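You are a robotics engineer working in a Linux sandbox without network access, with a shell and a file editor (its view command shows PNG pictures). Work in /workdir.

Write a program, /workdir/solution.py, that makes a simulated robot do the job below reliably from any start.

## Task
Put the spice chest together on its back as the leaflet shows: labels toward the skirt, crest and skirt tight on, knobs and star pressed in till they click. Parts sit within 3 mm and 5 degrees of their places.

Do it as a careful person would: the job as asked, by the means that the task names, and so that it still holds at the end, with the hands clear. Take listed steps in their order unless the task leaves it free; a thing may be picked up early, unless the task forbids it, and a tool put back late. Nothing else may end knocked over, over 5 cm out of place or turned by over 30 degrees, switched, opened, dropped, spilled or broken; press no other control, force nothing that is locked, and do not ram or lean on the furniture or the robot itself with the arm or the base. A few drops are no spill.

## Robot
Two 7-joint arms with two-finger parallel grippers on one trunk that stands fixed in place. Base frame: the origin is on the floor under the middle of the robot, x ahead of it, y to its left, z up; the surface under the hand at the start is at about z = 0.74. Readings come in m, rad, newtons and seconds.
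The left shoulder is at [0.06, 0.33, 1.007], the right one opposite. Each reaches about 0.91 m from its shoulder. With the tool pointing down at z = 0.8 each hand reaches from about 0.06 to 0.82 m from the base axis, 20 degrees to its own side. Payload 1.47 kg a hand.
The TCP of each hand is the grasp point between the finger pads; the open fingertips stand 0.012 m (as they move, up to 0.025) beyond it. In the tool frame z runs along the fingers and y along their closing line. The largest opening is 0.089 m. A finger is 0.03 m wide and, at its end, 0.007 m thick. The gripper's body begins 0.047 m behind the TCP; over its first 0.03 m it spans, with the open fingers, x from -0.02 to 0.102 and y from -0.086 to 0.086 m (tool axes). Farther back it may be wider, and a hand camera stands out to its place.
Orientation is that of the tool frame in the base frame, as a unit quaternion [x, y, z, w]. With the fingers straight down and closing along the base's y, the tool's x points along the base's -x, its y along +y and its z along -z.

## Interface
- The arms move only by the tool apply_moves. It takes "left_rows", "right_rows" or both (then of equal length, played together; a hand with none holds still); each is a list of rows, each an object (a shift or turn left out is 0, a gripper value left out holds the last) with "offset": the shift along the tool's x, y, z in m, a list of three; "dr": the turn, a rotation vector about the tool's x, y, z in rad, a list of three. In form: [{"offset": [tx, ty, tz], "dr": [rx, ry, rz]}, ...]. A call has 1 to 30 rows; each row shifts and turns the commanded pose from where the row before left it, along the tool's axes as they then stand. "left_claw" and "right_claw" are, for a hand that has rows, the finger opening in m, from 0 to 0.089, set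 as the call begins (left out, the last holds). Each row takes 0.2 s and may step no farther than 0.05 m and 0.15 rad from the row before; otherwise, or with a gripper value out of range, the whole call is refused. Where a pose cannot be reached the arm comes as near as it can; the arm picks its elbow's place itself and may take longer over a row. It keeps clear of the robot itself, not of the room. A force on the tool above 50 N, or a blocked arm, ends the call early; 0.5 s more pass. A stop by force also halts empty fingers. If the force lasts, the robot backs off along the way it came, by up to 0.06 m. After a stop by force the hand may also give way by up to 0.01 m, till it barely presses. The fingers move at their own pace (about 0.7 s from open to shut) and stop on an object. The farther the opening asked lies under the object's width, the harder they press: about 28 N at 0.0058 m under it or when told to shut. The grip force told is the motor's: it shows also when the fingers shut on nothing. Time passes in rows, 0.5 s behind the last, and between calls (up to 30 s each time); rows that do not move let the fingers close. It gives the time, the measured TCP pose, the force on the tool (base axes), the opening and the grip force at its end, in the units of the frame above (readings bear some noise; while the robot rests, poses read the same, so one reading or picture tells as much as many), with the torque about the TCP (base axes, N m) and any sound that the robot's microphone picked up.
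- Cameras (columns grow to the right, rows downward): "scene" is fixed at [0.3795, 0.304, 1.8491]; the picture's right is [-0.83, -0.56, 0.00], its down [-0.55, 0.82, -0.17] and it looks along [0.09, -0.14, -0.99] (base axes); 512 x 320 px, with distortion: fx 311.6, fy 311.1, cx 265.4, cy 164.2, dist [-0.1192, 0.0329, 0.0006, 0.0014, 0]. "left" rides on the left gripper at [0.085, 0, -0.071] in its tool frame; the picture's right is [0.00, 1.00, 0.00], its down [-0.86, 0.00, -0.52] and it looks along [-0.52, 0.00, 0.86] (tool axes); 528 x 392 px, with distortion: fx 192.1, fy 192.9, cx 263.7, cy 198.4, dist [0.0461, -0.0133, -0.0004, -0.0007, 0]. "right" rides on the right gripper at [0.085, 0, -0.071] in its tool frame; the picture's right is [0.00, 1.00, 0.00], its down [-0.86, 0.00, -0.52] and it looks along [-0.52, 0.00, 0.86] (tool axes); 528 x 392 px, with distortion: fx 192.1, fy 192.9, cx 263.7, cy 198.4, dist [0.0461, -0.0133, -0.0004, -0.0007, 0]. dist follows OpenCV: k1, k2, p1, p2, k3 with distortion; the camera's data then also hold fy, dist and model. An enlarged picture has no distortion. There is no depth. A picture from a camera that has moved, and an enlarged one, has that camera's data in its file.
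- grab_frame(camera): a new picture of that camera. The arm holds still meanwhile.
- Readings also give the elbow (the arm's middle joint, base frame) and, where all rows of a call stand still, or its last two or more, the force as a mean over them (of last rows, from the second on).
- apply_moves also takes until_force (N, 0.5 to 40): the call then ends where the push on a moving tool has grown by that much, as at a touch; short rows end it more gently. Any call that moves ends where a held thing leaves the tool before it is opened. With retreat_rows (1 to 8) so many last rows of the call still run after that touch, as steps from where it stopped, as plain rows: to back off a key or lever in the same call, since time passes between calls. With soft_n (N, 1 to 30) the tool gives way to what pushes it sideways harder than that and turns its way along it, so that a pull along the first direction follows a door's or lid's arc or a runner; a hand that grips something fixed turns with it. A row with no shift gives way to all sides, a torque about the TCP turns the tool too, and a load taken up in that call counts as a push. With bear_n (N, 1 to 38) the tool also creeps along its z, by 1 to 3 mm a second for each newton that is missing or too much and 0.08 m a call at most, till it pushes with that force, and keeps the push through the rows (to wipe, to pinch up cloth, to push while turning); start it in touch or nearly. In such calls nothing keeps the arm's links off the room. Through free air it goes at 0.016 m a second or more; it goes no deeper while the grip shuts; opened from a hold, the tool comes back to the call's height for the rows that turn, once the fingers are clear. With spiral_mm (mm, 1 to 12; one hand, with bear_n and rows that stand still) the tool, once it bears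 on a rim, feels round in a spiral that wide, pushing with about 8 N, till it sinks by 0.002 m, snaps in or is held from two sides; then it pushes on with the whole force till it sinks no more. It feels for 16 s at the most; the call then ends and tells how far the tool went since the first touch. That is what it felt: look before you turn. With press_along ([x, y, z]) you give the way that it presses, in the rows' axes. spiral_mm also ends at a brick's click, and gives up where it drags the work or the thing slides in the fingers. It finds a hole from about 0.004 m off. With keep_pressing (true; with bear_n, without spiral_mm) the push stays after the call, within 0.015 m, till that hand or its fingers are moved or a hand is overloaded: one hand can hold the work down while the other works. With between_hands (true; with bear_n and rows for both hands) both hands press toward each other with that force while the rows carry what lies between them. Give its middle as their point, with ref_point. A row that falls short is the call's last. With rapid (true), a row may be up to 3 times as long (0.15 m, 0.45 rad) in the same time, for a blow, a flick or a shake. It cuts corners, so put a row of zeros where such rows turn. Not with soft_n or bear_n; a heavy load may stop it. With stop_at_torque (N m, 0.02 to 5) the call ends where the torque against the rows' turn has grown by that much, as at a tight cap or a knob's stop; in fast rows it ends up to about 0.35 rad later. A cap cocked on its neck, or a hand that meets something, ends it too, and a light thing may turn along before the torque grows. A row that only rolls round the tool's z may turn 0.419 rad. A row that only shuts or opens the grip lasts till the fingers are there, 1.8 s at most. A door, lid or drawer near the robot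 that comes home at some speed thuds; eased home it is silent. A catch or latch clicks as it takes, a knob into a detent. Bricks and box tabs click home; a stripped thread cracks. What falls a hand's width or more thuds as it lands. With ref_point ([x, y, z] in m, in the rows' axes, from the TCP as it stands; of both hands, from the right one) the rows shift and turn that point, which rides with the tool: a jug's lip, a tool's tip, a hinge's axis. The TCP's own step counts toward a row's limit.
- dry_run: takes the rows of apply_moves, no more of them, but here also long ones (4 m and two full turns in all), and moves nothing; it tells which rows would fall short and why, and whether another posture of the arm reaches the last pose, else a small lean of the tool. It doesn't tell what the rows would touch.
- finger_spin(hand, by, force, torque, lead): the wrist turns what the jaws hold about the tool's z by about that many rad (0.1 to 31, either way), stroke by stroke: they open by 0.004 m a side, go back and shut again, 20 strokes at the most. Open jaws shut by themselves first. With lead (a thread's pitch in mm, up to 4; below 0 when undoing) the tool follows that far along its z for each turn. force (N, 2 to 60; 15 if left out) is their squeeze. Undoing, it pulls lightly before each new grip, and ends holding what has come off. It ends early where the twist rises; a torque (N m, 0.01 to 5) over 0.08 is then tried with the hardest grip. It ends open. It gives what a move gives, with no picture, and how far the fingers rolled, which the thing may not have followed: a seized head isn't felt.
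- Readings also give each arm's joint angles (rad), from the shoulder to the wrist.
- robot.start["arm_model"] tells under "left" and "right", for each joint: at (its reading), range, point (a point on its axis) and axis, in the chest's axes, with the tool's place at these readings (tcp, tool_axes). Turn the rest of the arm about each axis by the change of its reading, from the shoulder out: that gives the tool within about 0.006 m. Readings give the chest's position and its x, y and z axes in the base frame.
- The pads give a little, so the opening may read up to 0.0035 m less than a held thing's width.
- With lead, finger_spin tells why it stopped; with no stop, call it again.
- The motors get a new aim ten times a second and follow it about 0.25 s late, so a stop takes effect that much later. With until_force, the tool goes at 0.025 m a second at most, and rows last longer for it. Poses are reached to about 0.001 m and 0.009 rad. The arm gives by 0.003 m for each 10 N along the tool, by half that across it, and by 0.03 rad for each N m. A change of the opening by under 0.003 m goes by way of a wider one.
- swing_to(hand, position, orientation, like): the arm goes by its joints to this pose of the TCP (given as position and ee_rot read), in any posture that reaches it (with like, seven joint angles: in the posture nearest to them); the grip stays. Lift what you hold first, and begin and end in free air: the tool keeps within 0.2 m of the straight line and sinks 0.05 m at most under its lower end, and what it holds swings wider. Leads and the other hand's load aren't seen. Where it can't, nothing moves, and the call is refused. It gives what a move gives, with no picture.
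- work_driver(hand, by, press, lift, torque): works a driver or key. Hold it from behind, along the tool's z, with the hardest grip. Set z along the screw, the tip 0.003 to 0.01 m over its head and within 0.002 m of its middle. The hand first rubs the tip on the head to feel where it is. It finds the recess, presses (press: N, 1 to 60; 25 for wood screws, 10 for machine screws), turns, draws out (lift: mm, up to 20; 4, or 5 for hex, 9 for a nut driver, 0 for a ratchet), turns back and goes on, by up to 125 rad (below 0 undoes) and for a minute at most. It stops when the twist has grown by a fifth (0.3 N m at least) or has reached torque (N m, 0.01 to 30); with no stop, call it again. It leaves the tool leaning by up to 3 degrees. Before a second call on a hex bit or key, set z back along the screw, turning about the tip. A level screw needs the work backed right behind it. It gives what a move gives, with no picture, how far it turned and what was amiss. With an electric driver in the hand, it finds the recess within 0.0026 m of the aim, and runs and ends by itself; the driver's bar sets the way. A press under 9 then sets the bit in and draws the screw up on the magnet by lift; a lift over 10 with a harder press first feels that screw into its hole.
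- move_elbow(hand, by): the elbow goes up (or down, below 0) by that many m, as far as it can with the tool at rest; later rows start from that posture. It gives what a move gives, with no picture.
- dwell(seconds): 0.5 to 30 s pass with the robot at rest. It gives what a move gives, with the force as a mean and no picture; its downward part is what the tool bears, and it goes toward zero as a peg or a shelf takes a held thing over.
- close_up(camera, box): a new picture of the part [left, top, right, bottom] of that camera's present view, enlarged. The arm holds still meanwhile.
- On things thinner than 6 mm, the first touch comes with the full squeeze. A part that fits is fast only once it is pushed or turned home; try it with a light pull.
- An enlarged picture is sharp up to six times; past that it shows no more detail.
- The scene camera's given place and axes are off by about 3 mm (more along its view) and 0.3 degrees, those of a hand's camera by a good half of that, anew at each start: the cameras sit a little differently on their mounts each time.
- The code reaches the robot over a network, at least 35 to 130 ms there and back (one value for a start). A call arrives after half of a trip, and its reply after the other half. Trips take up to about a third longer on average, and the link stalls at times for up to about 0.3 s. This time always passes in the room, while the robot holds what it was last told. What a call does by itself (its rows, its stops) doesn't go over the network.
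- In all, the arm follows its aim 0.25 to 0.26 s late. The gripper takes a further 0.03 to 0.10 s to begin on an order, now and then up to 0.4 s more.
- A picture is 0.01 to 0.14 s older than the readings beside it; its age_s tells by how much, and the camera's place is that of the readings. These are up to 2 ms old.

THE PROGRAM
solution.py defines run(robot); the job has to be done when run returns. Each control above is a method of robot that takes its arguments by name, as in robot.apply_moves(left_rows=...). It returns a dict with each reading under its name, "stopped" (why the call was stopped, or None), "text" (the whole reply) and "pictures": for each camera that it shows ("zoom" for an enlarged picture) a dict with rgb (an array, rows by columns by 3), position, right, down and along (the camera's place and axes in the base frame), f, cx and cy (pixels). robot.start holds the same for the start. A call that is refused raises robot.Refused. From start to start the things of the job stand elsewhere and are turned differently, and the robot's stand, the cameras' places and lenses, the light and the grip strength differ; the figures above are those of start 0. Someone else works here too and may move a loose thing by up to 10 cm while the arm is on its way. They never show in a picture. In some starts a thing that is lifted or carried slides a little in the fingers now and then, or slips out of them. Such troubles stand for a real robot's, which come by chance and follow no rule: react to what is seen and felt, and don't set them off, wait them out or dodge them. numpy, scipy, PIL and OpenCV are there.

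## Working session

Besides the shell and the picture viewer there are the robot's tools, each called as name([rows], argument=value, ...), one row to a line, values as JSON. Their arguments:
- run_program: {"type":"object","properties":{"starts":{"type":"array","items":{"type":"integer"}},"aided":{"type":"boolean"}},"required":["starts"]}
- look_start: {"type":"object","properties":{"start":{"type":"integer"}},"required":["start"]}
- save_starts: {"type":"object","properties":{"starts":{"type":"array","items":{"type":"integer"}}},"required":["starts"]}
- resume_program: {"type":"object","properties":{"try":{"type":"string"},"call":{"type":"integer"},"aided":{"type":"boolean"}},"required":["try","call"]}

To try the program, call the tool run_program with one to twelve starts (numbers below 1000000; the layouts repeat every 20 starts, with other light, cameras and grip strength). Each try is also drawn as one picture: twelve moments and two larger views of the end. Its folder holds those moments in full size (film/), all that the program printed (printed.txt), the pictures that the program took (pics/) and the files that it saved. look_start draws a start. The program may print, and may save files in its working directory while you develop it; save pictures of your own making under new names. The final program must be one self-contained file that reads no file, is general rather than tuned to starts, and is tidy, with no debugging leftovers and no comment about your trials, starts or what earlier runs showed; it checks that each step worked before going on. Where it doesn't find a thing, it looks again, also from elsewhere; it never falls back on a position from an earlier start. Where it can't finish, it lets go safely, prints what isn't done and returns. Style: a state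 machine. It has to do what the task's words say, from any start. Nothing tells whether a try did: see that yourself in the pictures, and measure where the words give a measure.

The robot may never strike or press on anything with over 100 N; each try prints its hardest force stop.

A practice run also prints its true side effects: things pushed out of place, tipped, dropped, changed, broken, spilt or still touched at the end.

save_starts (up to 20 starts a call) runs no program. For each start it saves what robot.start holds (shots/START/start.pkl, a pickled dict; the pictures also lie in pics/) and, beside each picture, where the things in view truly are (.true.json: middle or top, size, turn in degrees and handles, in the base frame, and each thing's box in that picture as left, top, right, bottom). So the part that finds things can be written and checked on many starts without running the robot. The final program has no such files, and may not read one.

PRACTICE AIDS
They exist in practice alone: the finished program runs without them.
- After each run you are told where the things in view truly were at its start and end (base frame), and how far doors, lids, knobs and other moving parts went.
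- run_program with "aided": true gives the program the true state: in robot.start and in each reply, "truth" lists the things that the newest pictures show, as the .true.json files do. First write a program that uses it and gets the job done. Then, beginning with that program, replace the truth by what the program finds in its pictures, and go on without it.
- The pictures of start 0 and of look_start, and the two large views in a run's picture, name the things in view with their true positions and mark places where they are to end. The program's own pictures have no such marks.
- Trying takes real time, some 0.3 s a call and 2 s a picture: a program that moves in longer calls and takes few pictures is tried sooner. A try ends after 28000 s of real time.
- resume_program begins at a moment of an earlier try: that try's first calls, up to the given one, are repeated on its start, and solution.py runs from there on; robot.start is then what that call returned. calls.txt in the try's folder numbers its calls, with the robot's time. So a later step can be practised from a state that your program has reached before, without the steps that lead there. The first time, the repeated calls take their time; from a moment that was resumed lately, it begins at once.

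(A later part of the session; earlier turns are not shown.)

```bash
cd /workdir; cat src/30_shapes.py; cat dev/dbg.py dev/tail.py dev/summ.py dev/rep.py
```

```text
# ---------------------------------------------------------------------------------------------
# Shapes: everything is a union of convex solids, written down in millimetres
# ---------------------------------------------------------------------------------------------

class Solid:
    """The convex hull of some points. A decal is only a mark on another solid's surface."""

    def __init__(self, points, colour, decal=False):
        self.hull = ConvexHull(np.asarray(points, float) * MM)
        self.planes = np.unique(self.hull.equations.round(6), axis=0)
        self.colour, self.decal = colour, decal

    def moved(self, frame):
        return Solid(place(frame, self.hull.points) / MM, self.colour, self.decal)

    def contains(self, points):
        return (points @ self.planes[:, :3].T + self.planes[:, 3] < 1e-6).all(-1)

    def edges(self, spacing):
        """Rows of point, tangent and the normals of the two faces that meet there."""
        hull, rows = self.hull, []
        for face, neighbours in enumerate(hull.neighbors):
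            for corner, other in enumerate(neighbours):
                first, second = hull.equations[[face, other], :3]
                if face < other and first @ second < 0.9999:
                    a, b = hull.points[np.delete(hull.simplices[face], corner)]
                    count = int(norm(b - a) / spacing + 0.7)
                    rows += [[a + (b - a) * (i + 0.5) / count, unit(b - a), first, second] for i in range(count)]
        return np.reshape(rows, (-1, 4, 3))

    def faces(self, area, random):
        """Rows of point and normal, each for that much of the surface."""
        corners = self.hull.points[self.hull.simplices]
        sizes = norm(np.cross(corners[:, 1] - corners[:, 0], corners[:, 2] - corners[:, 0])) / 2
        face = np.searchsorted(np.cumsum(sizes), np.arange(area / 2, sizes.sum(), area))
        points = np.einsum('nk,nkj->nj', random.dirichlet(np.ones(3), len(face)), corners[face])
        return np.stack([points, self.hull.equations[face, :3]], 1)


def box(x, y, z, colour, decal=False):
    """A box from three ranges; a single number stands for the range from minus to plus that."""
    ranges = [(-r, r) if np.isscalar(r) else r for r in (x, y, z)]
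    return Solid(list(itertools.product(*ranges)), colour, decal)


def prism(outline, z, colour):
    return Solid([(x, y, height) for x, y in outline for height in z], colour)


def lathe(profile, colour, centre=(0, 0, 0), axes=(X, Y, Z), sides=20, decal=False):
    """A solid of revolution from (radius, height) pairs."""
    angles = np.arange(sides) * 2 * np.pi / sides
    points = [(r * np.cos(a), r * np.sin(a), height) for r, height in profile for a in angles]
    return Solid(np.array(points) @ np.array(axes) + centre, colour, decal)


def hole(x, y, z, radius):
    return lathe([(radius, 0), (radius, 0.2)], 'any', (x, y, z), sides=10, decal=True)


class Body:
    """A union of solids that rays can be cast at."""

    def __init__(self, solids):
        bulk = [solid for solid in solids if not solid.decal]
        self.planes = np.concatenate([solid.planes for solid in bulk]).astype(np.float32)
        self.first_plane = np.cumsum([0] + [len(solid.planes) for solid in bulk[:-1]])
        self.tints = np.array([COLOUR[solid.colour] for solid in bulk])
        points = np.concatenate([solid.hull.points for solid in bulk])
        self.corners = points[ConvexHull(points).vertices]
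        self.middle = (points.min(0) + points.max(0)) / 2
        self.radius = norm(points - self.middle).max()

    def pierce(self, origins, directions, margin=0.0):
        """Where each ray enters each solid (grown by the margin); infinite where it misses."""
        normals = self.planes[:, :3].T
        height = np.float32(origins) @ normals + (self.planes[:, 3] - np.float32(margin))
        rate = np.float32(directions) @ normals
        rate = np.where(np.abs(rate) < 1e-7, np.float32(1e-7), rate)
        at = -height / rate
        enter = np.maximum.reduceat(np.where(rate < 0, at, -np.inf), self.first_plane, -1)
        leave = np.minimum.reduceat(np.where(rate > 0, at, np.inf), self.first_plane, -1)
        return np.where((enter < leave) & (leave > 0), enter, np.inf)

    def shows(self, points, eye):
        """Which points of its surface the body doesn't hide from the eye."""
        return np.isinf(self.pierce(points, eye - points, -0.15 * MM)).all(-1)


class Shape(Body):
    """A body with the samples that it is recognised by. Its first solid has its main colour."""

    def __init__(self, solids, spacing):
        super().__init__(solids)
        self.solids, self.spacing, self.colour = solids, spacing, solids[0].colour
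        random = np.random.default_rng(0)
        area = sum(solid.hull.area for solid in solids) / 500
        edges, faces = [], []
        for solid in solids:
            others = [other for other in solids if other is not solid]

            def in_the_open(points):
                return ~np.any([other.contains(points) for other in others] + [np.zeros(len(points), bool)], 0)

            rows = solid.edges(spacing * MM)
            point, _, first, second = np.swapaxes(rows, 0, 1)
            edges.append(rows[in_the_open(point + 0.1 * MM * (first - 0.3 * second))
                              & in_the_open(point + 0.1 * MM * (second - 0.3 * first))])
            rows = solid.faces(area, random)
            faces.append(rows[in_the_open(rows[:, 0] + 0.1 * MM * rows[:, 1])])
        tints = [COLOUR[solid.colour] for solid in solids]
        self.edges, self.edge_tints = np.concatenate(edges), np.repeat(tints, [len(rows) for rows in edges])
        self.faces, self.face_tints = np.concatenate(faces), np.repeat(tints, [len(rows) for rows in faces])
        self.sharp = np.sum(self.edges[:, 2] * self.edges[:, 3], -1) < 0.9
        self.heart = self.faces[self.face_tints == COLOUR[self.colour], 0].mean(0)

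    def joined(self, pieces):
        """This shape together with others, given as pairs of shape and pose."""
        return Shape(self.solids + [solid.moved(frame) for shape, frame in pieces for solid in shape.solids],
                     self.spacing)


# Colours as (log brightness, log red over green, log blue over green), less those of the table
# top: mean and spread.
PALETTE = {
    'table': ((-0.15, 0.00, 0.00), (0.35, 0.045, 0.045)),
    'dark': ((-0.95, 0.19, -0.11), (0.30, 0.060, 0.060)),
    'wood': ((-0.10, 0.40, -0.44), (0.35, 0.060, 0.090)),
    'red': ((-0.50, 1.00, -0.19), (0.30, 0.150, 0.100)),
    'yellow': ((-0.15, 0.44, -0.97), (0.30, 0.070, 0.150)),
    'green': ((-0.27, -0.04, -0.36), (0.30, 0.060, 0.070)),
    'blue': ((-0.42, -0.11, 0.32), (0.30, 0.080, 0.080)),
    'cream': ((0.30, 0.21, -0.20), (0.30, 0.050, 0.075)),
    'brown': ((-0.48, 0.47, -0.35), (0.25, 0.060, 0.060)),
}
COLOUR = {name: index for index, name in enumerate([*PALETTE, 'any'])}

CASE_TOP = 62 * MM
CASE_FLOOR = 6 * MM
CASE_SIDE, CASE_INSIDE = 65 * MM, 50 * MM
GROOVE = 31.7 * MM
CELL_X, CELL_Y = 63.4 * MM, 26.5 * MM
DRAWER_HEIGHT = 68 * MM
BOARD_THICKNESS = 16 * MM
PEG = 8 * MM


def case_shape():
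    solids = [box(102.5, 65, (0, 6), 'dark')]
    for s in (-1, 1):
        solids += [box(102.5, (53 * s, 65 * s), (6, 62), 'dark'), box((94.8 * s, 102.5 * s), 53, (6, 62), 'dark')]
        solids += [box(x, (50 * s, 53 * s), (6, 61.7), 'dark') for x in ((-94.8, -35.1), 28.3, (35.1, 94.8))]
        solids += [box((91.8 * s, 94.8 * s), y, (6, 61.7), 'dark') for y in ((-50, -3.4), (3.4, 50))]
    return Shape(solids, 6)


def long_divider_shape():
    teeth = [box(x, 3, (28, 56), 'wood') for x in ((-94, -35.3), 28.1, (35.3, 94))]
    return Shape([box(94, 3, (0, 28), 'wood')] + teeth, 4)


def short_divider_shape():
    legs = [box((3.5 * s, 53 * s), 3, (0, 28), 'wood') for s in (-1, 1)]
    return Shape([box(53, 3, (28, 56), 'wood')] + legs, 3)


CREST_OUTLINE = [(0, 56), (5, 55.4), (10, 53.9), (20, 49), (40, 35), (50, 29), (60, 25), (68, 24), (80, 26.3),
                 (102.5, 31.2)]
SKIRT_OUTLINE = [(0, 33.8), (5, 31.3), (15, 24.5), (20, 22), (27, 21), (40, 22.3), (60, 26.5), (80, 32), (92, 34.3),
                 (102.5, 35)]


def board_shape(profile, marks=()):
    """A crest or skirt from one half of its outline; the origin is mid the edge with the dowels."""
    outline = [(-x, y) for x, y in profile[:0:-1]] + profile
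    strips = [prism([(a[0], 0), (b[0], 0), b, a], (0, 16), 'dark') for a, b in zip(outline, outline[1:])]
    dowels = [lathe([(3.1, 0), (3.1, 8.5), (2, 10)], 'wood', (x, 0, 8), (X, Z, -Y), sides=12) for x in (-64, 64)]
    return Shape(strips + dowels + list(marks), 4)


def drawer_shape(colour):
    """A drawer on its back, with the label toward its -y."""
    tray = [(s * (27.9 - inset), y, z) for s in (-1, 1) for inset, z in ((2.2, 0), (0, 4.5), (0, 56))
            for y in (-22.7 + inset, 20.7 - inset)]
    rails = [box((24 * s, 27.9 * s), (20.7, 22.7), (12, 56), 'wood') for s in (-1, 1)]
    marks = [box(20, (-22.2, -11.2), (68, 68.2), 'cream', decal=True), hole(0, 4, 68, 5)]
    return Shape([box(30, 25, (56, 68), colour), Solid(tray, 'wood')] + rails + marks, 3)


def peg_solid():
    return lathe([(2.3, 0), (3.4, 1.5), (3.4, 8)], 'wood', sides=12)


def knob_shape():
    head = lathe([(5.5, 12.5), (9.7, 16), (9.7, 24.5), (6, 28)], 'dark')
    return Shape([head, lathe([(6.75, 8), (5.5, 12.5)], 'dark'), peg_solid()], 1.5)


def star_shape():
    outline = [(r * np.sin(a), r * np.cos(a)) for r, a in zip([21, 9.5] * 5, np.arange(10) * 36 * DEG)]
    points = [prism([outline[i - 1], outline[i], outline[i + 1]], (8, 20), 'cream') for i in range(0, 10, 2)]
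    return Shape([prism(outline[1::2], (8, 20), 'cream')] + points + [peg_solid()], 1.8)


RACK_SLOTS = (44, 0, -44)


def rack_shape():
    rails = [box(40, (slot + 3.5 * s, slot + 11 * s), (8, 22), 'wood') for slot in RACK_SLOTS for s in (-1, 1)]
    return Shape([box(40, 58, (0, 8), 'wood')] + rails, 6)


STAND_HOLES = [(0, 75)] + [(x, y) for y in (8, -40, -88) for x in (25, -25)]
STAND_TOP = 18 * MM


def stand_shape():
    return Shape([box(42, 110, (0, 18), 'wood')] + [hole(x, y, 18, 4) for x, y in STAND_HOLES], 4)


def fingertip(width):
    """How far the fingertips stand beyond the TCP at that opening."""
    return np.sqrt(0.056 ** 2 - (width / 2 - 0.009) ** 2) - 0.031


def finger_solids(width):
    pad, tip = width / 2 / MM, fingertip(width) / MM
    solids = []
    for s in (-1, 1):
        knuckle = [(x, s * y, z) for x in (-11, 11) for y in (pad, pad + 17) for z in (tip - 55, tip - 40)]
        link = [(x, s * y, z) for x in (-14, 14) for y, z in ((50 + 0.82 * pad, tip - 63), (50 + 0.82 * pad, tip - 75), (30, -70))]
        solids += [box(16, (s * pad, s * (pad + 7)), (tip - 40, tip), 'any'),
                   box(7.5, (s * pad, s * (pad + 13)), (tip - 45, tip - 10), 'any'), Solid(knuckle + link, 'any')]
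    return solids


def palm_solids():
    return [box(21, 50, (-75, -47), 'any'), box(34, 52, (-150, -75), 'any'), box((68, 103), 18, (-90, -53), 'any'),
            box((30, 100), 20, (-150, -90), 'any'), lathe([(45, -150), (48, -290)], 'any', sides=8)]


class Hand(Body):
    """The gripper with its camera at one opening, and points on it for checking clearances."""

    known = {}

    def __init__(self, width):
        fingers, palm = finger_solids(width), palm_solids()
        super().__init__(fingers + palm)
        self.finger_points = self.wire(fingers, 6 * MM)
        self.palm_points = self.wire(palm, 18 * MM)

    @staticmethod
    def wire(solids, spacing):
        return np.concatenate([np.r_[solid.edges(spacing)[:, 0], solid.hull.points] for solid in solids])

    @classmethod
    def at(cls, width):
        key = round(width / MM)
        if key not in cls.known:
            cls.known[key] = cls(key * MM)
        return cls.known[key]
# ---- development instrumentation (not part of the final program)
import pickle as _pk, time as _tm
_LOG=open('log.txt','w'); _T0=_tm.time(); _N=[0,0.0,0]; _J=[None]; _TRUTH=[None]
def _f(x):
    if isinstance(x,np.ndarray): return '('+' '.join(f'{v:.1f}' for v in x.ravel())+')'
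    return f'{x:.2f}' if isinstance(x,(float,np.floating)) else str(x)
def log(*a): print(f'[{_N[1]:4.0f} c{_N[2]}]',*map(_f,a),file=_LOG,flush=True)
def _show(T): return None if T is None else np.r_[T[:3,3]*1000,np.arctan2(T[1,0],T[0,0])/DEG,lean(T)/DEG]
def _delta(A,B): return untwist(inverse(A)@B)*np.r_[[1000]*3,[1/DEG]*3]
_call=Rig.call
def _logged(self,control,**k):
    r=_call(self,control,**k); _N[1]=r['time']; _N[2]+=1
    extra=[l for l in r['text'].split('\n') if l.strip() and not l.startswith(('time','left_','right_','chest','left joints','right joints'))]
    h='left' if 'left_rows' in k or k.get('hand')=='left' else 'right'
    if r['stopped'] or extra or 'until_force' in k or k.get(h+'_claw')==0:
        a=getattr(self,h); st=_J[0].stance
        log('    .',control[:5],h[0],len(k.get(h+'_rows',[])),(r['stopped'] or '')[:70],[e[:110] for e in extra if not r['stopped'] or r['stopped'] not in e] or '','F',a.force,'T',a.torque*10,'w',a.width*1000,
            'off',(a.tool[:3,3]-st.tool[:3,3])*1000 if st and (st.spot.host is None or st.spot.host.frame is not None) else '')
    return r
Rig.call=_logged
def _state():
    S=_J[0].scene; return [(t.local,t.host and S.things.index(t.host),t.held) for t in S.things]
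_view=Arm.view
def _saved(self,picture):
    v=_view(self,picture); _N[0]+=1; _N[2]+=1; v.id=_N[0]
    d=dict(picture); d['rgb']=cv2.imencode('.png',picture['rgb'])[1]; d['cam']=self.side; d['truth']=_TRUTH[0]; d['time']=_N[1]; d['lens']=(self.lens.error,self.lens.table); d['things']=_state()
    d['state']={a.side+k:x for a in self.rig.arms for k,x in (('_grip_width',a.width),('_position',a.tool[:3,3]),('_ee_rot',Rotation.from_matrix(a.tool[:3,:3]).as_quat()))}
    _pk.dump(d,open(f'v{_N[0]:03d}.pkl','wb')); return v
Arm.view=_saved
_refit=Scene.refit
def _refit_logged(self,thing,views,frame=None,slack=LEVEL):
    f=_refit(self,thing,views,frame,slack)
    if frame is None and (len(views)<3 or not(f and f.good)): log('    fit',thing.name,'v',views[-1].id,*(('ok' if f.good else 'BAD',f.outline,f.colour,_delta(thing.frame,f.frame)) if f else ('UNSEEN',)))
    return f
Scene.refit=_refit_logged
_inhand=Scene.fit_in_hand
def _inhand_logged(self,thing,view,tool):
    f=_inhand(self,thing,view,tool); log('    hand',thing.name,'v',view.id,'ok' if f.good else 'BAD',f.outline,f.colour,_delta(thing.frame,f.frame),'lean',lean(f.frame)/DEG); return f
Scene.fit_in_hand=_inhand_logged
_ident=Scene.identify
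def _ident_logged(self,thing,views):
    a=thing.frame; r=_ident(self,thing,views)
    if r and (apart(a,thing.frame)[0]>.004 or apart(a,thing.frame)[1]>.15): log('    now',thing.name,_show(thing.frame))
    return r
Scene.identify=_ident_logged
_review=Scene.review
def _review_logged(self,views,region=EVERYWHERE):
    a=[t.local for t in self.things]; _review(self,views,region)
    for t,b in zip(self.things,a):
        if t.host is None and (b is None or t.local is None or apart(b,t.local)[0]>.004): log('    found',t.name,_show(t.local))
Scene.review=_review_logged
_note=Job.note
def _note_logged(self,setback,state):
    log('SETBACK',self.part and self.part.name,':',setback); self.setbacks[self.part]+=1
    return state if self.setbacks[self.part]<=_PATIENCE and _N[1]<_LIMIT else State.STOP
Job.note=_note_logged; _PATIENCE=6; _LIMIT=1500
def _wrap(name):
    f=getattr(Job,name)
    def g(self):
        _J[0]=self; st=self.stance; t0=_tm.process_time()
        if name in('approach','carry','press','push','search','survey','inspect','recover','stop'): log(name.upper(),self.part and self.part.name)
        if name in('grip','place'): log(name.upper(),self.part.name,st.arm.side[0],'tool',_show(st.tool@DOWN),'lift',st.lift*1000,'open',st.opening*1000,'cost',st.cost,st.spot.host.name if st.spot.host else 'table','GOAL'*(st.spot in self.goals))
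        try: return f(self)
        finally:
            if _tm.process_time()-t0>6: log('    cpu',name,_tm.process_time()-t0)
            if name=='survey': _pk.dump({'frames':[t.local for t in self.scene.things],'bare':self.scene.bare,'unknown':self.scene.unknown},open(f'scene{self.surveys}.pkl','wb'))
    setattr(Job,name,g)
for _s in State: _wrap(_s.name.lower())
class _Spy:
    """records the truth of aided runs beside the views"""
    def __init__(s,r): s._r=r; s.start=r.start; s.Refused=r.Refused; _pk.dump({k:v for k,v in r.start.items()},open('start.pkl','wb'))
    def __getattr__(s,n):
        f=getattr(s._r,n)
        def g(**k):
            r=f(**k)
            if 'truth' in r and r.get('pictures'): _TRUTH[0]=r['truth']
            return r
        return g
_run=run
def run(robot):
    import traceback
    try: _run(_Spy(robot))
    except Exception: log('CRASH',traceback.format_exc()); print('CRASH, see log')
    log('cpu',_tm.process_time(),'wall',_tm.time()-_T0)
"""summ.py NNN: setbacks and ends of the tries of a run"""
import glob,sys,re
for d in sorted(glob.glob(f'/workdir/runs/{sys.argv[1]}_*'),key=lambda d:int(d.split('start')[1])):
    L=open(d+'/log.txt').read().splitlines(); print('==',d.split('/')[-1],L[-1][:60],open(d+'/printed.txt').read().strip()[-90:])
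    for i,l in enumerate(L):
        if 'SETBACK' in l: print(f'  {i+1}:',l.replace('SETBACK ','')[:150])
        if 'CRASH' in l: print('\n'.join(L[i:i+40][-9:-1]))
def edit(name):
    import glob
    return Ed(glob.glob(f'/workdir/src/{name}*.py')[0])
class Ed:
    def __init__(s,p): s.p=p; s.s=open(p).read()
    def __enter__(s): return s
    def __exit__(s,t,*a):
        if t is None: open(s.p,'w').write(s.s)
    def __call__(s,a,b):
        assert s.s.count(a)==1,(s.s.count(a),a); s.s=s.s.replace(a,b)
    def between(s,a,z,b):
        i=s.s.index(a); j=s.s.index(z,i) if z else len(s.s); s.s=s.s[:i]+b+s.s[j:]
```

```bash
cd /workdir; cat dev/mock.py dev/vt.py dev/ov.py dev/t5.py; python dev/summ.py 016
```

```text
"""oracle mock: python mock.py 0,1,2 [v]"""
import os; os.environ['OMP_NUM_THREADS']='1'
from vt import *
import lib,sys,traceback
V=len(sys.argv)>2
class Refused(Exception): pass
class Fake:
    Refused=Refused
    def __init__(s,n):
        f=run_dir(n)+'/start.pkl'
        s.start=pickle.load(open(f if os.path.exists(f) else f'/workdir/shots/{n}/start.pkl','rb')); s.state={k:v for k,v in s.start.items() if k.startswith(('left_','right_'))}
        s.t=0; s.calls=0; s.pics=0; s.job=None; s.warn=[]
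    def tool(s,h): return pose(s.state[h+'_position'],Rotation.from_quat(s.state[h+'_ee_rot']).as_matrix())
    def set(s,h,T): s.state[h+'_position']=T[:3,3].tolist(); s.state[h+'_ee_rot']=Rotation.from_matrix(T[:3,:3]).as_quat().tolist()
    def reply(s,text=''): s.calls+=1; s.t+=.1; return {**s.state,'stopped':None,'text':text,'time':s.t}
    def check(s,h,path,what):
        J=s.job; arm=getattr(J.rig,h)
        good=arm.chain.solve(path[-1:])[1]
        if not good.all(): s.warn.append(f'{s.now} {what} {h} unreachable {show(path[-1]@DOWN)}')
        if J.scene.bare is None or s.now in('PLACE','PRESS','PUSH'): return
        but=[J.part] if s.now=='GRIP' and J.part else []
        with (J.part.by_itself() if but and not J.part.held else contextlib.nullcontext()): H=J.scene.heights(but)
        hd=Hand.at(s.state[h+'_grip_width']); pts=np.r_[hd.finger_points,hd.palm_points]
        if arm.load and s.now!='GRIP': pts=np.r_[pts,place(inverse(arm.hold.tool),arm.load.shape.edges[:,0])]
        d=Relief.depth(H,place(path,pts))[1:].max(initial=-1); u=Relief.depth(J.scene.unknown,place(path,pts))[1:].max(initial=-1)
        if d>0.0005 or u>0.0005: s.warn.append(f'{s.now} {J.part and J.part.name} {what} {h} hits {d*1000:.1f} unknown {u*1000:.1f}')
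    def apply_moves(s,**k):
        h='left' if 'left_rows' in k else 'right'; T=s.tool(h); P=[T]; text=''
        for r in k[h+'_rows']:
            if norm(np.array(r['offset']))>.05 or norm(np.array(r['dr']))>.15: raise RuntimeError('row too long')
            T=T@twist(np.r_[r['offset'],r['dr']]); P.append(T); s.t+=max(.2,norm(np.array(r['offset']))/.025 if 'until_force' in k else 0)
        s.t+=.5
        if h+'_claw' in k:
            c=k[h+'_claw']; s.state[h+'_grip_width']=s.job.stance.grip.width if c==0 and s.now=='GRIP' else c; s.t+=.4*(len(P)==2)
        s.check(h,np.array(P),'rows'); s.set(h,T)
        if s.now=='PRESS': text='heard: snap'
        return s.reply(text)
    def swing_to(s,hand,position,orientation,like):
        arm=getattr(s.job.rig,hand); q0=arm.chain.solve(s.tool(hand)[None])[0][0]; q1=np.array(like)
        s.check(hand,arm.chain.forward(np.linspace(q0,q1,20))[0],'swing'); s.t+=1.2+np.abs(q1-q0).max()/.9
        s.set(hand,pose(position,Rotation.from_quat(orientation).as_matrix())); return s.reply()
    def pic(s,h):
        p=dict(s.start['pictures'][h]); F=s.tool(h)@getattr(s.job.rig,h).mount
        p['position'],p['right'],p['down'],p['along']=F[:3,3],F[:3,0],F[:3,1],F[:3,2]; s.pics+=1; s.t+=.8; return p
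    def grab_frame(s,camera): return {'pictures':{camera:s.pic(camera)}}
    def close_up(s,camera,box): return {'pictures':{'zoom':s.pic(camera)}}
def trial(n):
    d=pickle.load(open(f'/tmp/scene{n}.pkl','rb')); R=Fake(n); J=R.job=Job(R); S=J.scene
    def map_table(views): S.bare,S.unknown=d['bare'],d['unknown']
    def review(views,region=None):
        if not J.surveys:
            for t,f in zip(S.things,d['frames']):
                t.local=f
                if f is None: print('  missing',t.name); J.done.add(t); S.knobs.remove(t); S.pegs.remove(t)
        elif J.part and J.part.frame is None: raise RuntimeError('lost')
    S.map_table,S.review=map_table,review
    S.confirm=S.identify=lambda t,v: True
    S.refit=lambda t,v,frame=None,slack=None: Fit(t.frame,1,1)
    S.fit_in_hand=lambda t,v,tool: Fit(t.frame,1,1)
    lib.calibrate=lambda *a: True
    moves=[]; cpu=collections.Counter()
    for st in State:
        def wrapper(f=getattr(J,st.name.lower()),st=st):
            R.now=st.name; t0=time.process_time()
            if st is State.PLACE:
                c=J.stance; moves.append(f"{J.part.name.split()[0]}{'' if c.spot in J.goals else '*'}:{c.arm.side[0]}{round(lean(c.tool@DOWN)/DEG) or ''}"+(f"^{c.lift*1000:.0f}" if c.lift else ''))
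            if st is State.GRIP: c=J.stance; moves.append(f"<{round(lean(c.tool@DOWN)/DEG) or ''}"+(f"/{c.spot.cost:.1f}" if c.spot.cost else '')+'>')
            try: return f()
            finally:
                dt=time.process_time()-t0; cpu[st.name]+=dt
                if V and (dt>1 or sys.argv[2]=='vv'): print('   ',st.name,J.part and J.part.name,round(dt,1))
        setattr(J,st.name.lower(),wrapper)
    try: J.run()
    except Exception: traceback.print_exc(limit=-4)
    print(n,'time',round(R.t),'calls',R.calls,'pics',R.pics,'cpu',{k:round(v) for k,v in cpu.items() if v>2}); print('  ',' '.join(moves).replace('> ','>').replace('<>',''))
    for w in R.warn[:6]: print('   !',w)
    if len(R.warn)>6: print('   ! ...',len(R.warn))
    return J
if __name__=='__main__':
    for n in map(int,sys.argv[1].split(',')): trial(n)
from lib import *
import pickle,time,glob,cv2
from mont import load,mont
from shots import start,truth,div
HB={}
def hand_body(w):
    k=round(w,3)
    if k not in HB: HB[k]=Body(finger_solids(k)+palm_solids())
    return HB[k]
def views_of(run,ids,lens):
    V=[]
    for i in ids:
        d=load(run,i); s=d['state']; rb=[(hand_body(s[h+'_grip_width']),pose(s[h+'_position'],Rotation.from_quat(s[h+'_ee_rot']).as_matrix())) for h in ('left','right')]
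        v=View(d,lens[d['cam']]); v.hands=rb; v.truth=d.get('truth'); v.id=i; v.cam=d['cam']; V.append(v)
    return V
def draw(im,view,shape,frame,others=(),col=(255,0,0),k=1):
    p=Sight(view,list(others)).edge_profiles(shape,frame,.002)
    if p is None: return im
    uv,ins=view.project(p[1])
    for (u,v),o in zip(uv,p[5]): cv2.circle(im,(int((u*k+(k-1)/2)*16),int((v*k+(k-1)/2)*16)),14,col if o else (0,255,255),-1,cv2.LINE_AA,4)
    return im
def big(view,k=1,gamma=0.7):
    im=(255*(view.rgb/255.)**gamma).astype(np.uint8)
    return cv2.resize(im,None,fx=k,fy=k,interpolation=cv2.INTER_CUBIC)
PAINT=np.array([(90,140,190),(20,20,20),(220,160,80),(255,0,0),(255,255,0),(0,200,0),(0,0,255),(255,240,200),(120,60,20),(255,255,255),(255,0,255)],np.uint8)
def classes(view):
    a=AGREEMENT[view.bins()][...,:-1]; c=a.argmax(-1); c[a.max(-1)<0.2]=len(PAINT)-1; return PAINT[c]
def learn(lens,V):
    for h in lens:
        for tol in (0.15,0.08,0.05):
            lens[h].table=np.median(np.concatenate([v.table_tones(lens[h].table,tol) for v in V if v.cam==h]),0)
CREST=[(0,55.5),(5,55),(10,53.7),(20,49),(40,35),(50,29),(60,25),(68,24),(80,26.3),(102.6,31.2)]
SKIRT=[(0,32.7),(5,31.3),(15,24.5),(20,22),(27,21),(40,22.3),(60,26.5),(80,32),(92,34.3),(102.6,35)]
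def true_pose(t):
    n=t['name']; T=shift(t['centre'][0],t['centre'][1],TABLE)@turn(Z,t['yaw']*DEG)
    if 'divider' in n: T=raised(T,.008)
    if 'crest' in n: T=T@shift(y=-.0228)
    if 'skirt' in n: T=T@shift(y=-.0125)
    return T

def run_dir(n): return {0:'/workdir/runs/013_start0',14:'/workdir/runs/008_start14'}.get(n,f'/workdir/runs/014_start{n}')
def survey(run):
    import os
    lens={'left':Lens(),'right':Lens()}; V=views_of(run,range(1,11),lens)
    f=run+'/lens.pkl'
    if os.path.exists(f):
        for h,(e,t) in pickle.load(open(f,'rb')).items(): lens[h].error,lens[h].table=e,t
    else:
        for h in lens: calibrate(lens[h],[v for v in V if v.cam==h])
        pickle.dump({h:(l.error,l.table) for h,l in lens.items()},open(f,'wb'))
    return V,lens
def show(T): return np.r_[T[:3,3]*1000,np.arctan2(T[1,0],T[0,0])/DEG,lean(T)/DEG].round(1).tolist()

def plan_view(S,marks=()):
    """top view: x up, y left"""
    H=S.heights(); im=np.full(H.shape+(3,),40,np.uint8); im[S.bare]=(110,130,150)
    im[...,0]=np.where(S.unknown>TABLE+.01,np.clip(60+(S.unknown-TABLE)*600,0,255),im[...,0])
    m=H>TABLE; im[m]=cv2.applyColorMap(np.uint8(np.clip((H-TABLE)/.09*255,0,255)),cv2.COLORMAP_JET)[m][:,::-1]
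    for sh in ((.06,.33),(.06,-.33)):
        r,c=Relief.cells(np.array(sh)); cv2.circle(im,(int(c),int(r)),360,(255,255,255),1)
    for p in marks:
        r,c=Relief.cells(np.array(p)); cv2.circle(im,(int(c),int(r)),3,(255,0,255),-1)
    return np.ascontiguousarray(im[60:500,130:790][::-1,::-1])

def replay(run,ids):
    """Scene as believed at the last of these views, and the views"""
    run=glob.glob(f'/workdir/runs/{run}')[0] if not run.startswith('/') else run
    S=Scene(); d=pickle.load(open(run+'/scene1.pkl','rb')); S.bare,S.unknown=d['bare'],d['unknown']; S.off_table=Relief.inside(Relief.inside(~S.bare)>.03)
    V=[]
    for i in ids:
        d=load(run,i); v=View(d,Lens(*d['lens'])); s=d['state']; v.id=i; v.truth=d['truth']
        v.tools={h:pose(s[h+'_position'],Rotation.from_quat(s[h+'_ee_rot']).as_matrix()) for h in('left','right')}; v.tool=v.tools[d['cam']]
        v.hands=[(Hand.at(s[h+'_grip_width']),v.tools[h]) for h in('left','right')]; V.append(v)
        v.loads={t:l for t,(l,h,held) in zip(S.things,d['things']) if held}
    for t,(l,h,held) in zip(S.things,d['things']): t.put(l,None if h is None else S.things[h]); t.held=held
    return S,V
def overlay(S,v,k=1,only=None,gamma=.7):
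    im=big(v,k,gamma)
    for t in only or [t for t in S.things if t.host is None and t.frame is not None]:
        p=S.sights(t,[v])[0].edge_profiles(t.shape,t.frame,.002)
        if p is not None:
            for (u,w),o in zip(v.project(p[1])[0],p[5]): cv2.circle(im,(int((u*k+(k-1)/2)*16),int((w*k+(k-1)/2)*16)),12,(255,0,0) if o else (0,255,255),-1,cv2.LINE_AA,4)
    return im
"""ov.py RUN ids cols scale [raw]: views with the believed scene drawn in"""
from vt import *
import sys
ims=[];ids=[int(a) for a in sys.argv[2].split(',')]
for i in ids:
    S,(v,)=replay(sys.argv[1],[i]); ims.append(big(v) if len(sys.argv)>5 else overlay(S,v))
mont(ims,int(sys.argv[3]),scale=float(sys.argv[4]),labels=ids)
from vt import *
import sys,re
for run in sys.argv[1].split(','):
  seen=set()
  for i in map(int,re.findall(r'hand [a-z ]*?(?:%s)[a-z ]*? v (\d+)'%sys.argv[2],open(f'/workdir/runs/{run}/log.txt').read())):
    S,(v,)=replay(run,[i]); th=next(t for t in S.things if t.held)
    T=min([t for t in v.truth if th.name.split()[0] in t['name']],key=lambda t:norm(th.middle-t['centre']),default=None)
    if not T or norm(th.middle-T['centre'])>.04 or abs(lean(th.frame)/DEG-T['tilt'])>3 or (th.name,T['tilt'],*T['centre']) in seen: continue
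    seen.add((th.name,T['tilt'],*T['centre']))
    t0=time.process_time(); f=S.fit_in_hand(th,v,v.tool); dt=time.process_time()-t0
    err=lambda F:np.r_[(place(F,th.shape.middle[None])[0]-T['centre'])*1000,lean(F)/DEG-T['tilt']].round(1).tolist()
    e=err(f.frame)
    if len(sys.argv)>3 or max(map(abs,e))>1.3 or max(map(abs,err(th.frame)))>2: print(run[4:],i,th.name[:5],'err',e,f'{f.merit:.2f} {f.pinned:.2f} {dt:.1f}s','| before',err(th.frame))
== 016_start3 [ 312 c174] cpu 57.07 wall 514.29  drawer, blue drawer, cream drawer, brown drawer, star, knob, knob, knob, knob, knob, knob
  64: [ 140 c69] short divider : one end is caught on the rim
  78: [ 153 c80] short divider : one end is caught on the rim
  94: [ 180 c93] short divider : it does not go in
  110: [ 206 c106] short divider : it does not go in
  129: [ 238 c124] short divider : it does not go in
  134: [ 240 c128] short divider : the case is not where it was
  169: [ 305 c170] short divider : there is no way to put it down
== 016_start9 [ 482 c324] cpu 72.25 wall 708.47 Not done: green drawer, cream drawer, star, knob, knob, knob, knob, knob, knob
  60: [ 124 c66] short divider : it met something above its place
  99: [ 178 c102] crest : the left arm was stopped: stopped (left hand): the held thing left the tool; the commanded pose is now the measured one
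  101: [ 179 c103] crest : it has slipped out of the fingers
  204: [ 347 c216] yellow drawer : it is not where it was
  235: [ 399 c246] cream drawer : the left arm was stopped: stopped (left hand): the held thing left the tool; the commanded pose is now the measured one
  237: [ 400 c247] cream drawer : it has slipped out of the fingers
  265: [ 442 c273] cream drawer : the plan keeps changing
  282: [ 449 c285] cream drawer : the plan keeps changing
  299: [ 457 c297] cream drawer : the plan keeps changing
  316: [ 465 c309] cream drawer : the plan keeps changing
  333: [ 473 c321] cream drawer : the plan keeps changing
== 016_start14 [ 664 c381] cpu 89.20 wall 1156.93 Not done: green drawer, blue drawer, star, knob, knob, knob, knob, knob, knob
  199: [ 363 c226] blue drawer : the case is not where it was
  212: [ 419 c257] blue drawer : the case is not where it was
  225: [ 476 c288] blue drawer : the case is not where it was
  238: [ 538 c323] blue drawer : the case is not where it was
  248: [ 562 c332] blue drawer : the case is not where it was
  261: [ 630 c367] blue drawer : the case is not where it was
  271: [ 653 c376] blue drawer : the case is not where it was
```

View /workdir/start0/pics/000_scene.png

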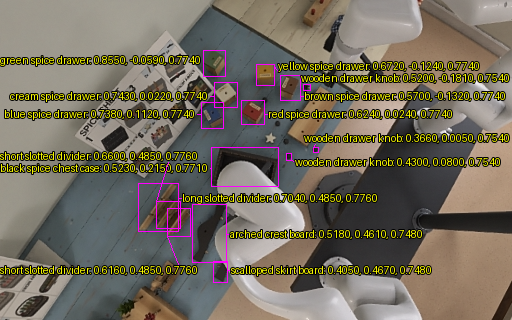

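```bash
cd /workdir; sed -n 14,100p runs/016_start3/log.txt | cut -c1-190
```

```text
[  40 c24]     found knob (718.6 465.1 744.3 2.7 72.0)
[  40 c24]     found knob (405.0 -283.5 740.0 33.1 0.0)
[  40 c24]     found knob (516.4 17.2 740.0 6.6 0.0)
[  40 c24]     found knob (389.0 -204.3 740.0 12.0 0.0)
[  40 c24]     found knob (699.9 -64.2 740.1 -10.8 0.0)
[  40 c24]     found knob (539.3 -215.1 739.9 19.4 0.0)
[  40 c24]     cpu survey 32.20
[  40 c24] APPROACH case
[  77 c28]     fit case v 12 ok 0.86 0.77 (-0.2 -0.2 0.4 -0.0 -0.0 0.1)
[  77 c28] GRIP case l tool (569.4 221.9 795.1 41.2 0.0) lift 0.00 open 29.80 cost 0.00 table 
[  80 c29]     . apply l 12   F (0.6 0.2 0.4) T (0.0 0.0 -0.1) w 29.80 off (-0.3 -0.5 0.3)
[  81 c30]     . apply l 1   F (1.4 0.6 0.1) T (-0.5 1.1 0.9) w 14.90 off (-0.6 -0.3 0.1)
[  82 c31] CARRY case
[  84 c33]     hand case v 13 ok 0.84 0.69 (-0.4 -0.1 -0.5 0.5 -0.1 -0.1) lean 0.46
[  84 c33] PLACE case l tool (449.9 151.8 795.1 90.1 0.5) lift 0.00 open 21.80 cost 0.00 table GOAL
[  87 c34]     . apply l 7 stopped in row 7 (left hand): the force on the tool changed by as much  F (-1.6 0.3 -2.6) T (-2.9 0.5 -0.8) w 15.00 off (0.8 0.1 -0.1)
[  89 c37]     fit case v 14 ok 0.81 0.81 (0.2 -1.3 0.5 -0.0 0.0 0.1)
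[  89 c37] APPROACH long divider
[  94 c40]     fit rack v 15 ok 0.76 0.53 (0.6 0.1 -0.1 -0.0 0.0 -0.1)
[  94 c40]     fit long divider v 15 ok 0.93 0.55 (-0.6 0.1 -0.0 -0.0 0.0 0.1)
[  94 c40] GRIP long divider l tool (704.4 435.0 798.5 90.0 0.0) lift 0.00 open 21.00 cost 0.00 table 
[  98 c41]     . apply l 13   F (-0.1 -0.1 0.1) T (0.0 -0.2 0.1) w 21.40 off (0.8 -0.2 -0.3)
[  99 c42]     . apply l 1   F (-1.2 -0.3 -1.5) T (-0.2 0.3 -0.1) w 5.90 off (0.4 -0.1 -0.7)
[ 100 c43] CARRY long divider
[ 104 c46]     hand long divider v 16 ok 0.95 0.63 (-0.5 -0.1 -0.6 0.0 0.2 -0.1) lean 0.23
[ 104 c47]     fit case v 17 ok 0.81 0.75 (-0.2 -0.1 -0.2 0.0 -0.0 0.1)
[ 104 c47] PLACE long divider l tool (509.0 152.6 796.8 90.2 0.2) lift 0.00 open 13.00 cost 0.00 case GOAL
[ 106 c48]     . apply l 7   F (0.0 -0.3 -0.1) T (0.1 -0.4 -0.2) w 5.90 off (1.2 -0.6 58.0)
[ 112 c49]     . apply l 24   F (-0.7 1.1 1.0) T (0.2 0.5 0.1) w 5.90 off (0.4 0.7 49.6)
[ 114 c50]     . apply l 3   F (1.7 -0.4 -0.2) T (0.0 -0.4 0.2) w 5.90 off (-0.1 0.4 43.8)
[ 114 c51]     fit case v 18 ok 0.85 0.75 (-1.2 0.5 -0.1 0.0 -0.0 -0.1)
[ 114 c51]     hand long divider v 18 ok 0.96 0.54 (1.0 -0.0 0.5 0.0 -0.2 0.0) lean 0.19
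[ 116 c52]     . apply l 9   F (-0.2 1.3 1.2) T (-0.7 0.0 0.2) w 5.90 off (-0.4 0.4 -0.8)
[ 118 c55]     fit case v 19 ok 0.85 0.74 (-1.3 0.3 0.2 0.0 -0.0 -0.2)
[ 118 c55]     fit long divider v 19 ok 0.90 0.45 (0.4 0.0 2.2 -0.1 -0.1 0.0)
[ 118 c55] APPROACH short divider
[ 122 c58]     fit rack v 20 ok 0.69 0.82 (0.1 0.3 0.1 0.0 0.0 0.1)
[ 122 c58]     fit short divider v 20 ok 0.94 0.38 (0.1 -0.2 -0.0 0.0 0.0 -0.1)
[ 122 c58] GRIP short divider l tool (616.5 434.3 807.6 90.0 0.0) lift 0.00 open 21.00 cost 0.23 table 
[ 125 c59]     . apply l 10   F (0.3 -0.9 -0.3) T (-0.2 0.3 0.1) w 20.90 off (-0.3 -1.0 0.3)
[ 126 c60]     . apply l 1   F (-0.2 0.4 -0.1) T (-0.2 0.0 -0.1) w 5.80 off (-0.4 -1.1 0.3)
[ 127 c61] CARRY short divider
[ 130 c64]     hand short divider v 21 ok 0.93 0.51 (-2.7 0.0 -7.6 -0.0 6.7 -0.1) lean 6.71
[ 130 c65]     fit case v 22 ok 0.79 0.66 (0.1 -0.4 -0.5 0.0 0.0 0.0)
[ 130 c65] PLACE short divider l tool (502.7 185.3 812.9 0.1 6.7) lift 14.36 open 13.00 cost 0.15 case GOAL
[ 133 c66]     . apply l 6   F (0.2 -0.6 -0.7) T (0.1 0.3 -0.2) w 5.80 off (0.5 0.4 57.5)
[ 138 c67]     . apply l 24   F (-0.6 0.4 -0.4) T (0.0 0.2 0.1) w 5.80 off (-0.3 0.5 50.7)
[ 140 c68]     . apply l 3 stopped in row 3 (left hand): the force on the tool changed by as much  F (-0.8 0.6 0.4) T (0.0 -0.4 -0.2) w 5.80 off (0.4 0.1 47.2)
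[ 140 c69]     fit case v 23 ok 0.78 0.57 (0.0 -1.3 0.1 0.0 -0.0 0.2)
[ 140 c69]     hand short divider v 23 ok 0.79 0.68 (1.1 -0.1 -0.7 0.1 -6.7 -0.0) lean 6.77
[ 140 c69] SETBACK short divider : one end is caught on the rim
[ 140 c69] RECOVER short divider
[ 141 c70] CARRY short divider
[ 142 c72]     hand short divider v 24 ok 0.92 0.44 (0.0 0.0 -0.3 -0.0 0.4 -0.0) lean 0.37
[ 142 c73]     fit case v 25 ok 0.78 0.71 (-0.0 -1.4 -0.0 0.0 0.0 0.3)
[ 142 c73] CARRY short divider
[ 144 c75]     hand short divider v 26 ok 0.92 0.47 (-0.0 0.0 -0.1 -0.0 0.2 -0.1) lean 0.03
[ 144 c76]     fit case v 27 ok 0.80 0.77 (-0.3 -0.3 -0.1 -0.0 0.0 -0.1)
[ 144 c76] PLACE short divider l tool (500.4 122.1 813.0 0.4 7.3) lift 14.04 open 13.00 cost 0.15 case GOAL
[ 147 c77]     . apply l 7   F (0.1 -0.5 0.5) T (0.0 0.3 0.0) w 5.80 off (-0.7 -0.1 56.6)
[ 152 c78]     . apply l 24   F (-0.5 -1.0 -0.1) T (-0.4 -0.2 0.2) w 5.80 off (-0.8 0.1 49.9)
[ 153 c79]     . apply l 3 stopped in row 3 (left hand): the force on the tool changed by as much  F (0.7 0.5 0.4) T (-0.2 -0.2 -0.5) w 5.80 off (0.2 -0.0 46.4)
[ 153 c80]     fit case v 28 ok 0.77 0.70 (-0.2 -2.1 0.2 0.0 0.0 -0.6)
[ 153 c80]     hand short divider v 28 ok 0.83 0.67 (1.3 -0.1 0.5 0.1 -7.4 0.0) lean 7.42
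[ 153 c80] SETBACK short divider : one end is caught on the rim
[ 153 c80] RECOVER short divider
[ 155 c81] CARRY short divider
[ 156 c83]     hand short divider v 29 ok 0.92 0.48 (-0.0 0.0 -0.1 -0.0 0.1 -0.1) lean 0.11
[ 156 c84]     fit case v 30 ok 0.83 0.77 (-0.0 -2.0 0.0 -0.0 0.0 -0.8)
[ 156 c84] PLACE short divider l tool (497.9 122.2 813.1 -0.3 7.4) lift 13.98 open 13.00 cost 0.15 case GOAL
[ 158 c85]     . apply l 7   F (-0.2 -0.2 -0.8) T (0.1 0.3 -0.2) w 5.80 off (-0.9 0.0 58.0)
[ 164 c86]     . apply l 24   F (0.9 -1.5 -0.6) T (0.0 0.0 -0.2) w 5.80 off (-0.2 0.4 49.9)
[ 165 c87]     . apply l 3 stopped in row 3 (left hand): the force on the tool changed by as much  F (0.5 -0.1 0.5) T (-0.4 -0.5 0.3) w 5.80 off (0.1 -0.1 46.1)
[ 165 c88]     fit case v 31 ok 0.79 0.67 (-0.1 -1.1 0.1 0.0 0.0 -0.3)
[ 165 c88]     hand short divider v 31 ok 0.73 0.60 (1.3 -0.1 0.7 0.0 -0.7 -0.0) lean 1.01
[ 167 c89]     . apply l 7 stopped in row 3 (left hand): the force on the tool changed by as much  F (-0.7 0.5 -0.5) T (0.2 -0.2 0.0) w 5.80 off (-0.5 -0.2 44.0)
[ 172 c90]     . apply l 24   F (0.7 -0.3 0.0) T (-0.1 -0.2 0.0) w 5.80 off (0.8 -1.0 42.7)
[ 173 c91]     . apply l 6 stopped in row 4 (left hand): the force on the tool changed by as much  F (-0.8 0.2 -0.7) T (0.1 0.0 -0.4) w 5.80 off (-0.5 -0.6 36.7)
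[ 179 c92]     . apply l 24   F (-1.2 0.1 2.6) T (0.2 -1.5 0.2) w 5.80 off (-0.1 -0.4 35.5)
[ 180 c93]     . apply l 4 stopped in row 3 (left hand): the force on the tool changed by as much  F (0.1 -0.6 1.7) T (-0.2 -1.0 -0.4) w 5.80 off (0.3 -0.7 32.0)
[ 180 c93] SETBACK short divider : it does not go in
[ 180 c93] RECOVER short divider
[ 181 c94] CARRY short divider
[ 182 c96]     hand short divider v 32 ok 0.92 0.64 (8.1 0.1 0.6 0.1 -15.9 0.0) lean 15.51
[ 182 c97]     fit case v 33 ok 0.79 0.78 (-0.2 0.9 -0.1 -0.0 0.0 -0.2)
[ 182 c97] PLACE short divider l tool (509.6 122.2 814.0 -0.5 8.5) lift 13.64 open 13.00 cost 0.25 case GOAL
[ 185 c98]     . apply l 8   F (-0.2 -0.8 -1.0) T (0.3 0.1 0.1) w 5.80 off (-0.1 0.4 56.7)
```

```bash
cd /workdir; sed -n 150,202p runs/016_start14/log.txt | cut -c1-190; cd dev; python ov.py 016_start14 57,58,59,63,65,66 3 0.8
```

```text
[ 286 c171] PLACE brown drawer l tool (657.1 127.5 824.7 15.4 0.4) lift 0.96 open 57.00 cost 0.01 case GOAL
[ 288 c172]     . apply l 7   F (0.1 -0.4 -0.1) T (-0.1 0.0 -0.3) w 49.90 off (-0.2 -0.2 57.6)
[ 291 c173]     . apply l 12   F (-0.6 0.3 0.2) T (-0.1 -0.1 -0.2) w 49.90 off (-1.0 0.0 1.3)
[ 291 c174]     fit case v 50 ok 0.82 0.37 (-0.1 -0.2 -0.1 0.0 -0.0 0.3)
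[ 291 c174]     hand brown drawer v 50 ok 0.86 0.61 (-0.7 0.0 -0.2 -0.1 0.5 0.0) lean 0.46
[ 294 c177]     fit case v 51 ok 0.77 0.54 (-0.0 -0.5 -0.1 0.0 -0.0 0.3)
[ 294 c177]     fit brown drawer v 51 ok 0.79 0.77 (-0.4 -0.2 1.3 -0.5 -0.5 0.5)
[ 294 c177] APPROACH yellow drawer
[ 297 c180]     fit yellow drawer v 52 ok 0.85 0.88 (-0.5 -0.4 -0.1 -0.0 -0.0 0.0)
[ 297 c180] GRIP yellow drawer l tool (574.1 -165.6 819.0 1.1 15.0) lift 0.00 open 65.00 cost 0.10 table 
[ 300 c181]     . apply l 9   F (-0.5 0.4 1.0) T (-0.2 0.2 -0.3) w 64.00 off (0.5 0.0 0.1)
[ 302 c182]     . apply l 1   F (0.0 0.2 -0.6) T (-0.2 -0.3 0.1) w 50.00 off (0.4 0.2 -0.1)
[ 303 c183] CARRY yellow drawer
[ 307 c187]     hand yellow drawer v 53 ok 0.90 0.83 (1.0 -0.4 0.2 0.1 -1.2 -0.1) lean 1.06
[ 307 c188]     fit case v 54 ok 0.75 0.61 (-0.3 0.0 0.1 -0.0 -0.0 0.2)
[ 307 c188] PLACE yellow drawer l tool (579.0 160.6 824.1 15.9 13.8) lift 4.58 open 57.00 cost 0.07 case GOAL
[ 310 c189]     . apply l 7   F (-0.7 0.1 -0.5) T (0.3 0.0 -0.1) w 50.00 off (0.2 -0.4 57.9)
[ 313 c190]     . apply l 11   F (0.2 0.3 0.0) T (-0.1 0.3 0.0) w 50.00 off (0.2 -0.0 4.3)
[ 313 c191]     fit case v 55 ok 0.71 0.53 (0.2 0.1 0.4 -0.0 -0.0 -0.5)
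[ 313 c191]     hand yellow drawer v 55 ok 0.85 0.80 (-1.2 0.1 0.5 -0.1 1.2 -0.1) lean 0.89
[ 315 c194]     fit case v 56 ok 0.71 0.62 (0.3 -0.1 0.3 -0.0 -0.0 -0.4)
[ 315 c194]     fit yellow drawer v 56 ok 0.78 0.74 (-0.2 -0.0 0.7 -0.2 -0.3 0.6)
[ 315 c194] APPROACH cream drawer
[ 322 c198]     fit cream drawer v 57 BAD 0.06 -0.09 (-1.3 -0.0 -0.0 0.0 0.0 -1.6)
[ 322 c198]     now cream drawer (637.9 -156.3 740.1 -77.5 0.0)
[ 322 c198] APPROACH cream drawer
[ 329 c201]     fit cream drawer v 58 BAD 0.44 0.43 (-1.2 -2.6 -0.1 0.0 0.0 0.0)
[ 329 c201]     now cream drawer (633.3 -147.6 739.9 -77.6 0.0)
[ 329 c201] GRIP cream drawer r tool (632.3 -143.2 818.9 -77.6 15.0) lift 0.00 open 65.00 cost 0.22 table 
[ 332 c202]     . apply r 9   F (-0.5 0.0 0.2) T (0.0 -0.1 0.0) w 65.10 off (0.0 0.2 -0.0)
[ 333 c203]     . apply r 1   F (-0.2 0.8 0.4) T (-0.4 -0.2 0.2) w 50.20 off (0.0 0.4 0.1)
[ 334 c204] CARRY cream drawer
[ 339 c208]     hand cream drawer v 59 ok 0.84 0.89 (0.8 -0.2 0.0 0.0 -1.2 -0.0) lean 1.21
[ 339 c209]     fit case v 60 ok 0.68 0.62 (-1.2 0.4 0.1 0.0 -0.0 -0.2)
[ 339 c209] PLACE cream drawer r tool (591.6 109.1 825.1 15.2 13.9) lift 16.14 open 57.00 cost 0.19 case GOAL
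[ 342 c210]     . apply r 7   F (0.0 0.2 -0.5) T (-0.4 0.4 0.0) w 50.20 off (0.4 -0.2 57.9)
[ 344 c211]     . apply r 9   F (0.0 -0.1 -0.1) T (0.2 -0.1 -0.1) w 50.20 off (0.6 -0.2 15.2)
[ 344 c212]     fit case v 61 ok 0.65 0.65 (-0.7 -0.4 -0.1 -0.0 -0.0 0.3)
[ 344 c212]     hand cream drawer v 61 ok 0.78 0.83 (-0.9 0.0 -0.1 -0.0 0.9 -0.1) lean 0.77
[ 346 c215]     fit case v 62 ok 0.67 0.67 (-0.4 -0.3 0.0 -0.0 -0.0 0.2)
[ 346 c215]     fit cream drawer v 62 ok 0.75 0.89 (0.1 0.1 0.9 -0.3 0.1 0.1)
[ 346 c215] APPROACH blue drawer
[ 352 c218]     fit blue drawer v 63 ok 0.85 0.87 (1.4 -0.5 -0.0 0.0 0.0 -0.1)
[ 352 c218] GRIP blue drawer r tool (486.0 -251.5 819.4 151.8 0.0) lift 0.00 open 65.00 cost 0.13 table 
[ 356 c219]     . apply r 9   F (0.4 -0.4 0.0) T (-0.2 0.2 -0.1) w 64.20 off (-0.2 0.0 0.4)
[ 358 c220]     . apply r 1   F (-0.3 0.8 0.0) T (0.2 0.1 0.0) w 50.00 off (-0.2 0.0 0.2)
[ 359 c221] CARRY blue drawer
[ 363 c225]     hand blue drawer v 64 ok 0.83 0.87 (-2.3 0.2 0.6 -0.1 1.7 0.1) lean 1.55
[ 363 c226]     fit case v 65 UNSEEN
[ 363 c226] SETBACK blue drawer : the case is not where it was
[ 363 c226] SEARCH blue drawer
[ 374 c231]     fit crest v 67 ok 0.69 0.81 (-0.3 0.8 -0.1 0.0 -0.0 0.1)
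[ 374 c231]     fit skirt v 67 BAD 0.52 0.31 (-0.7 1.5 0.0 0.0 0.0 -0.2)
```

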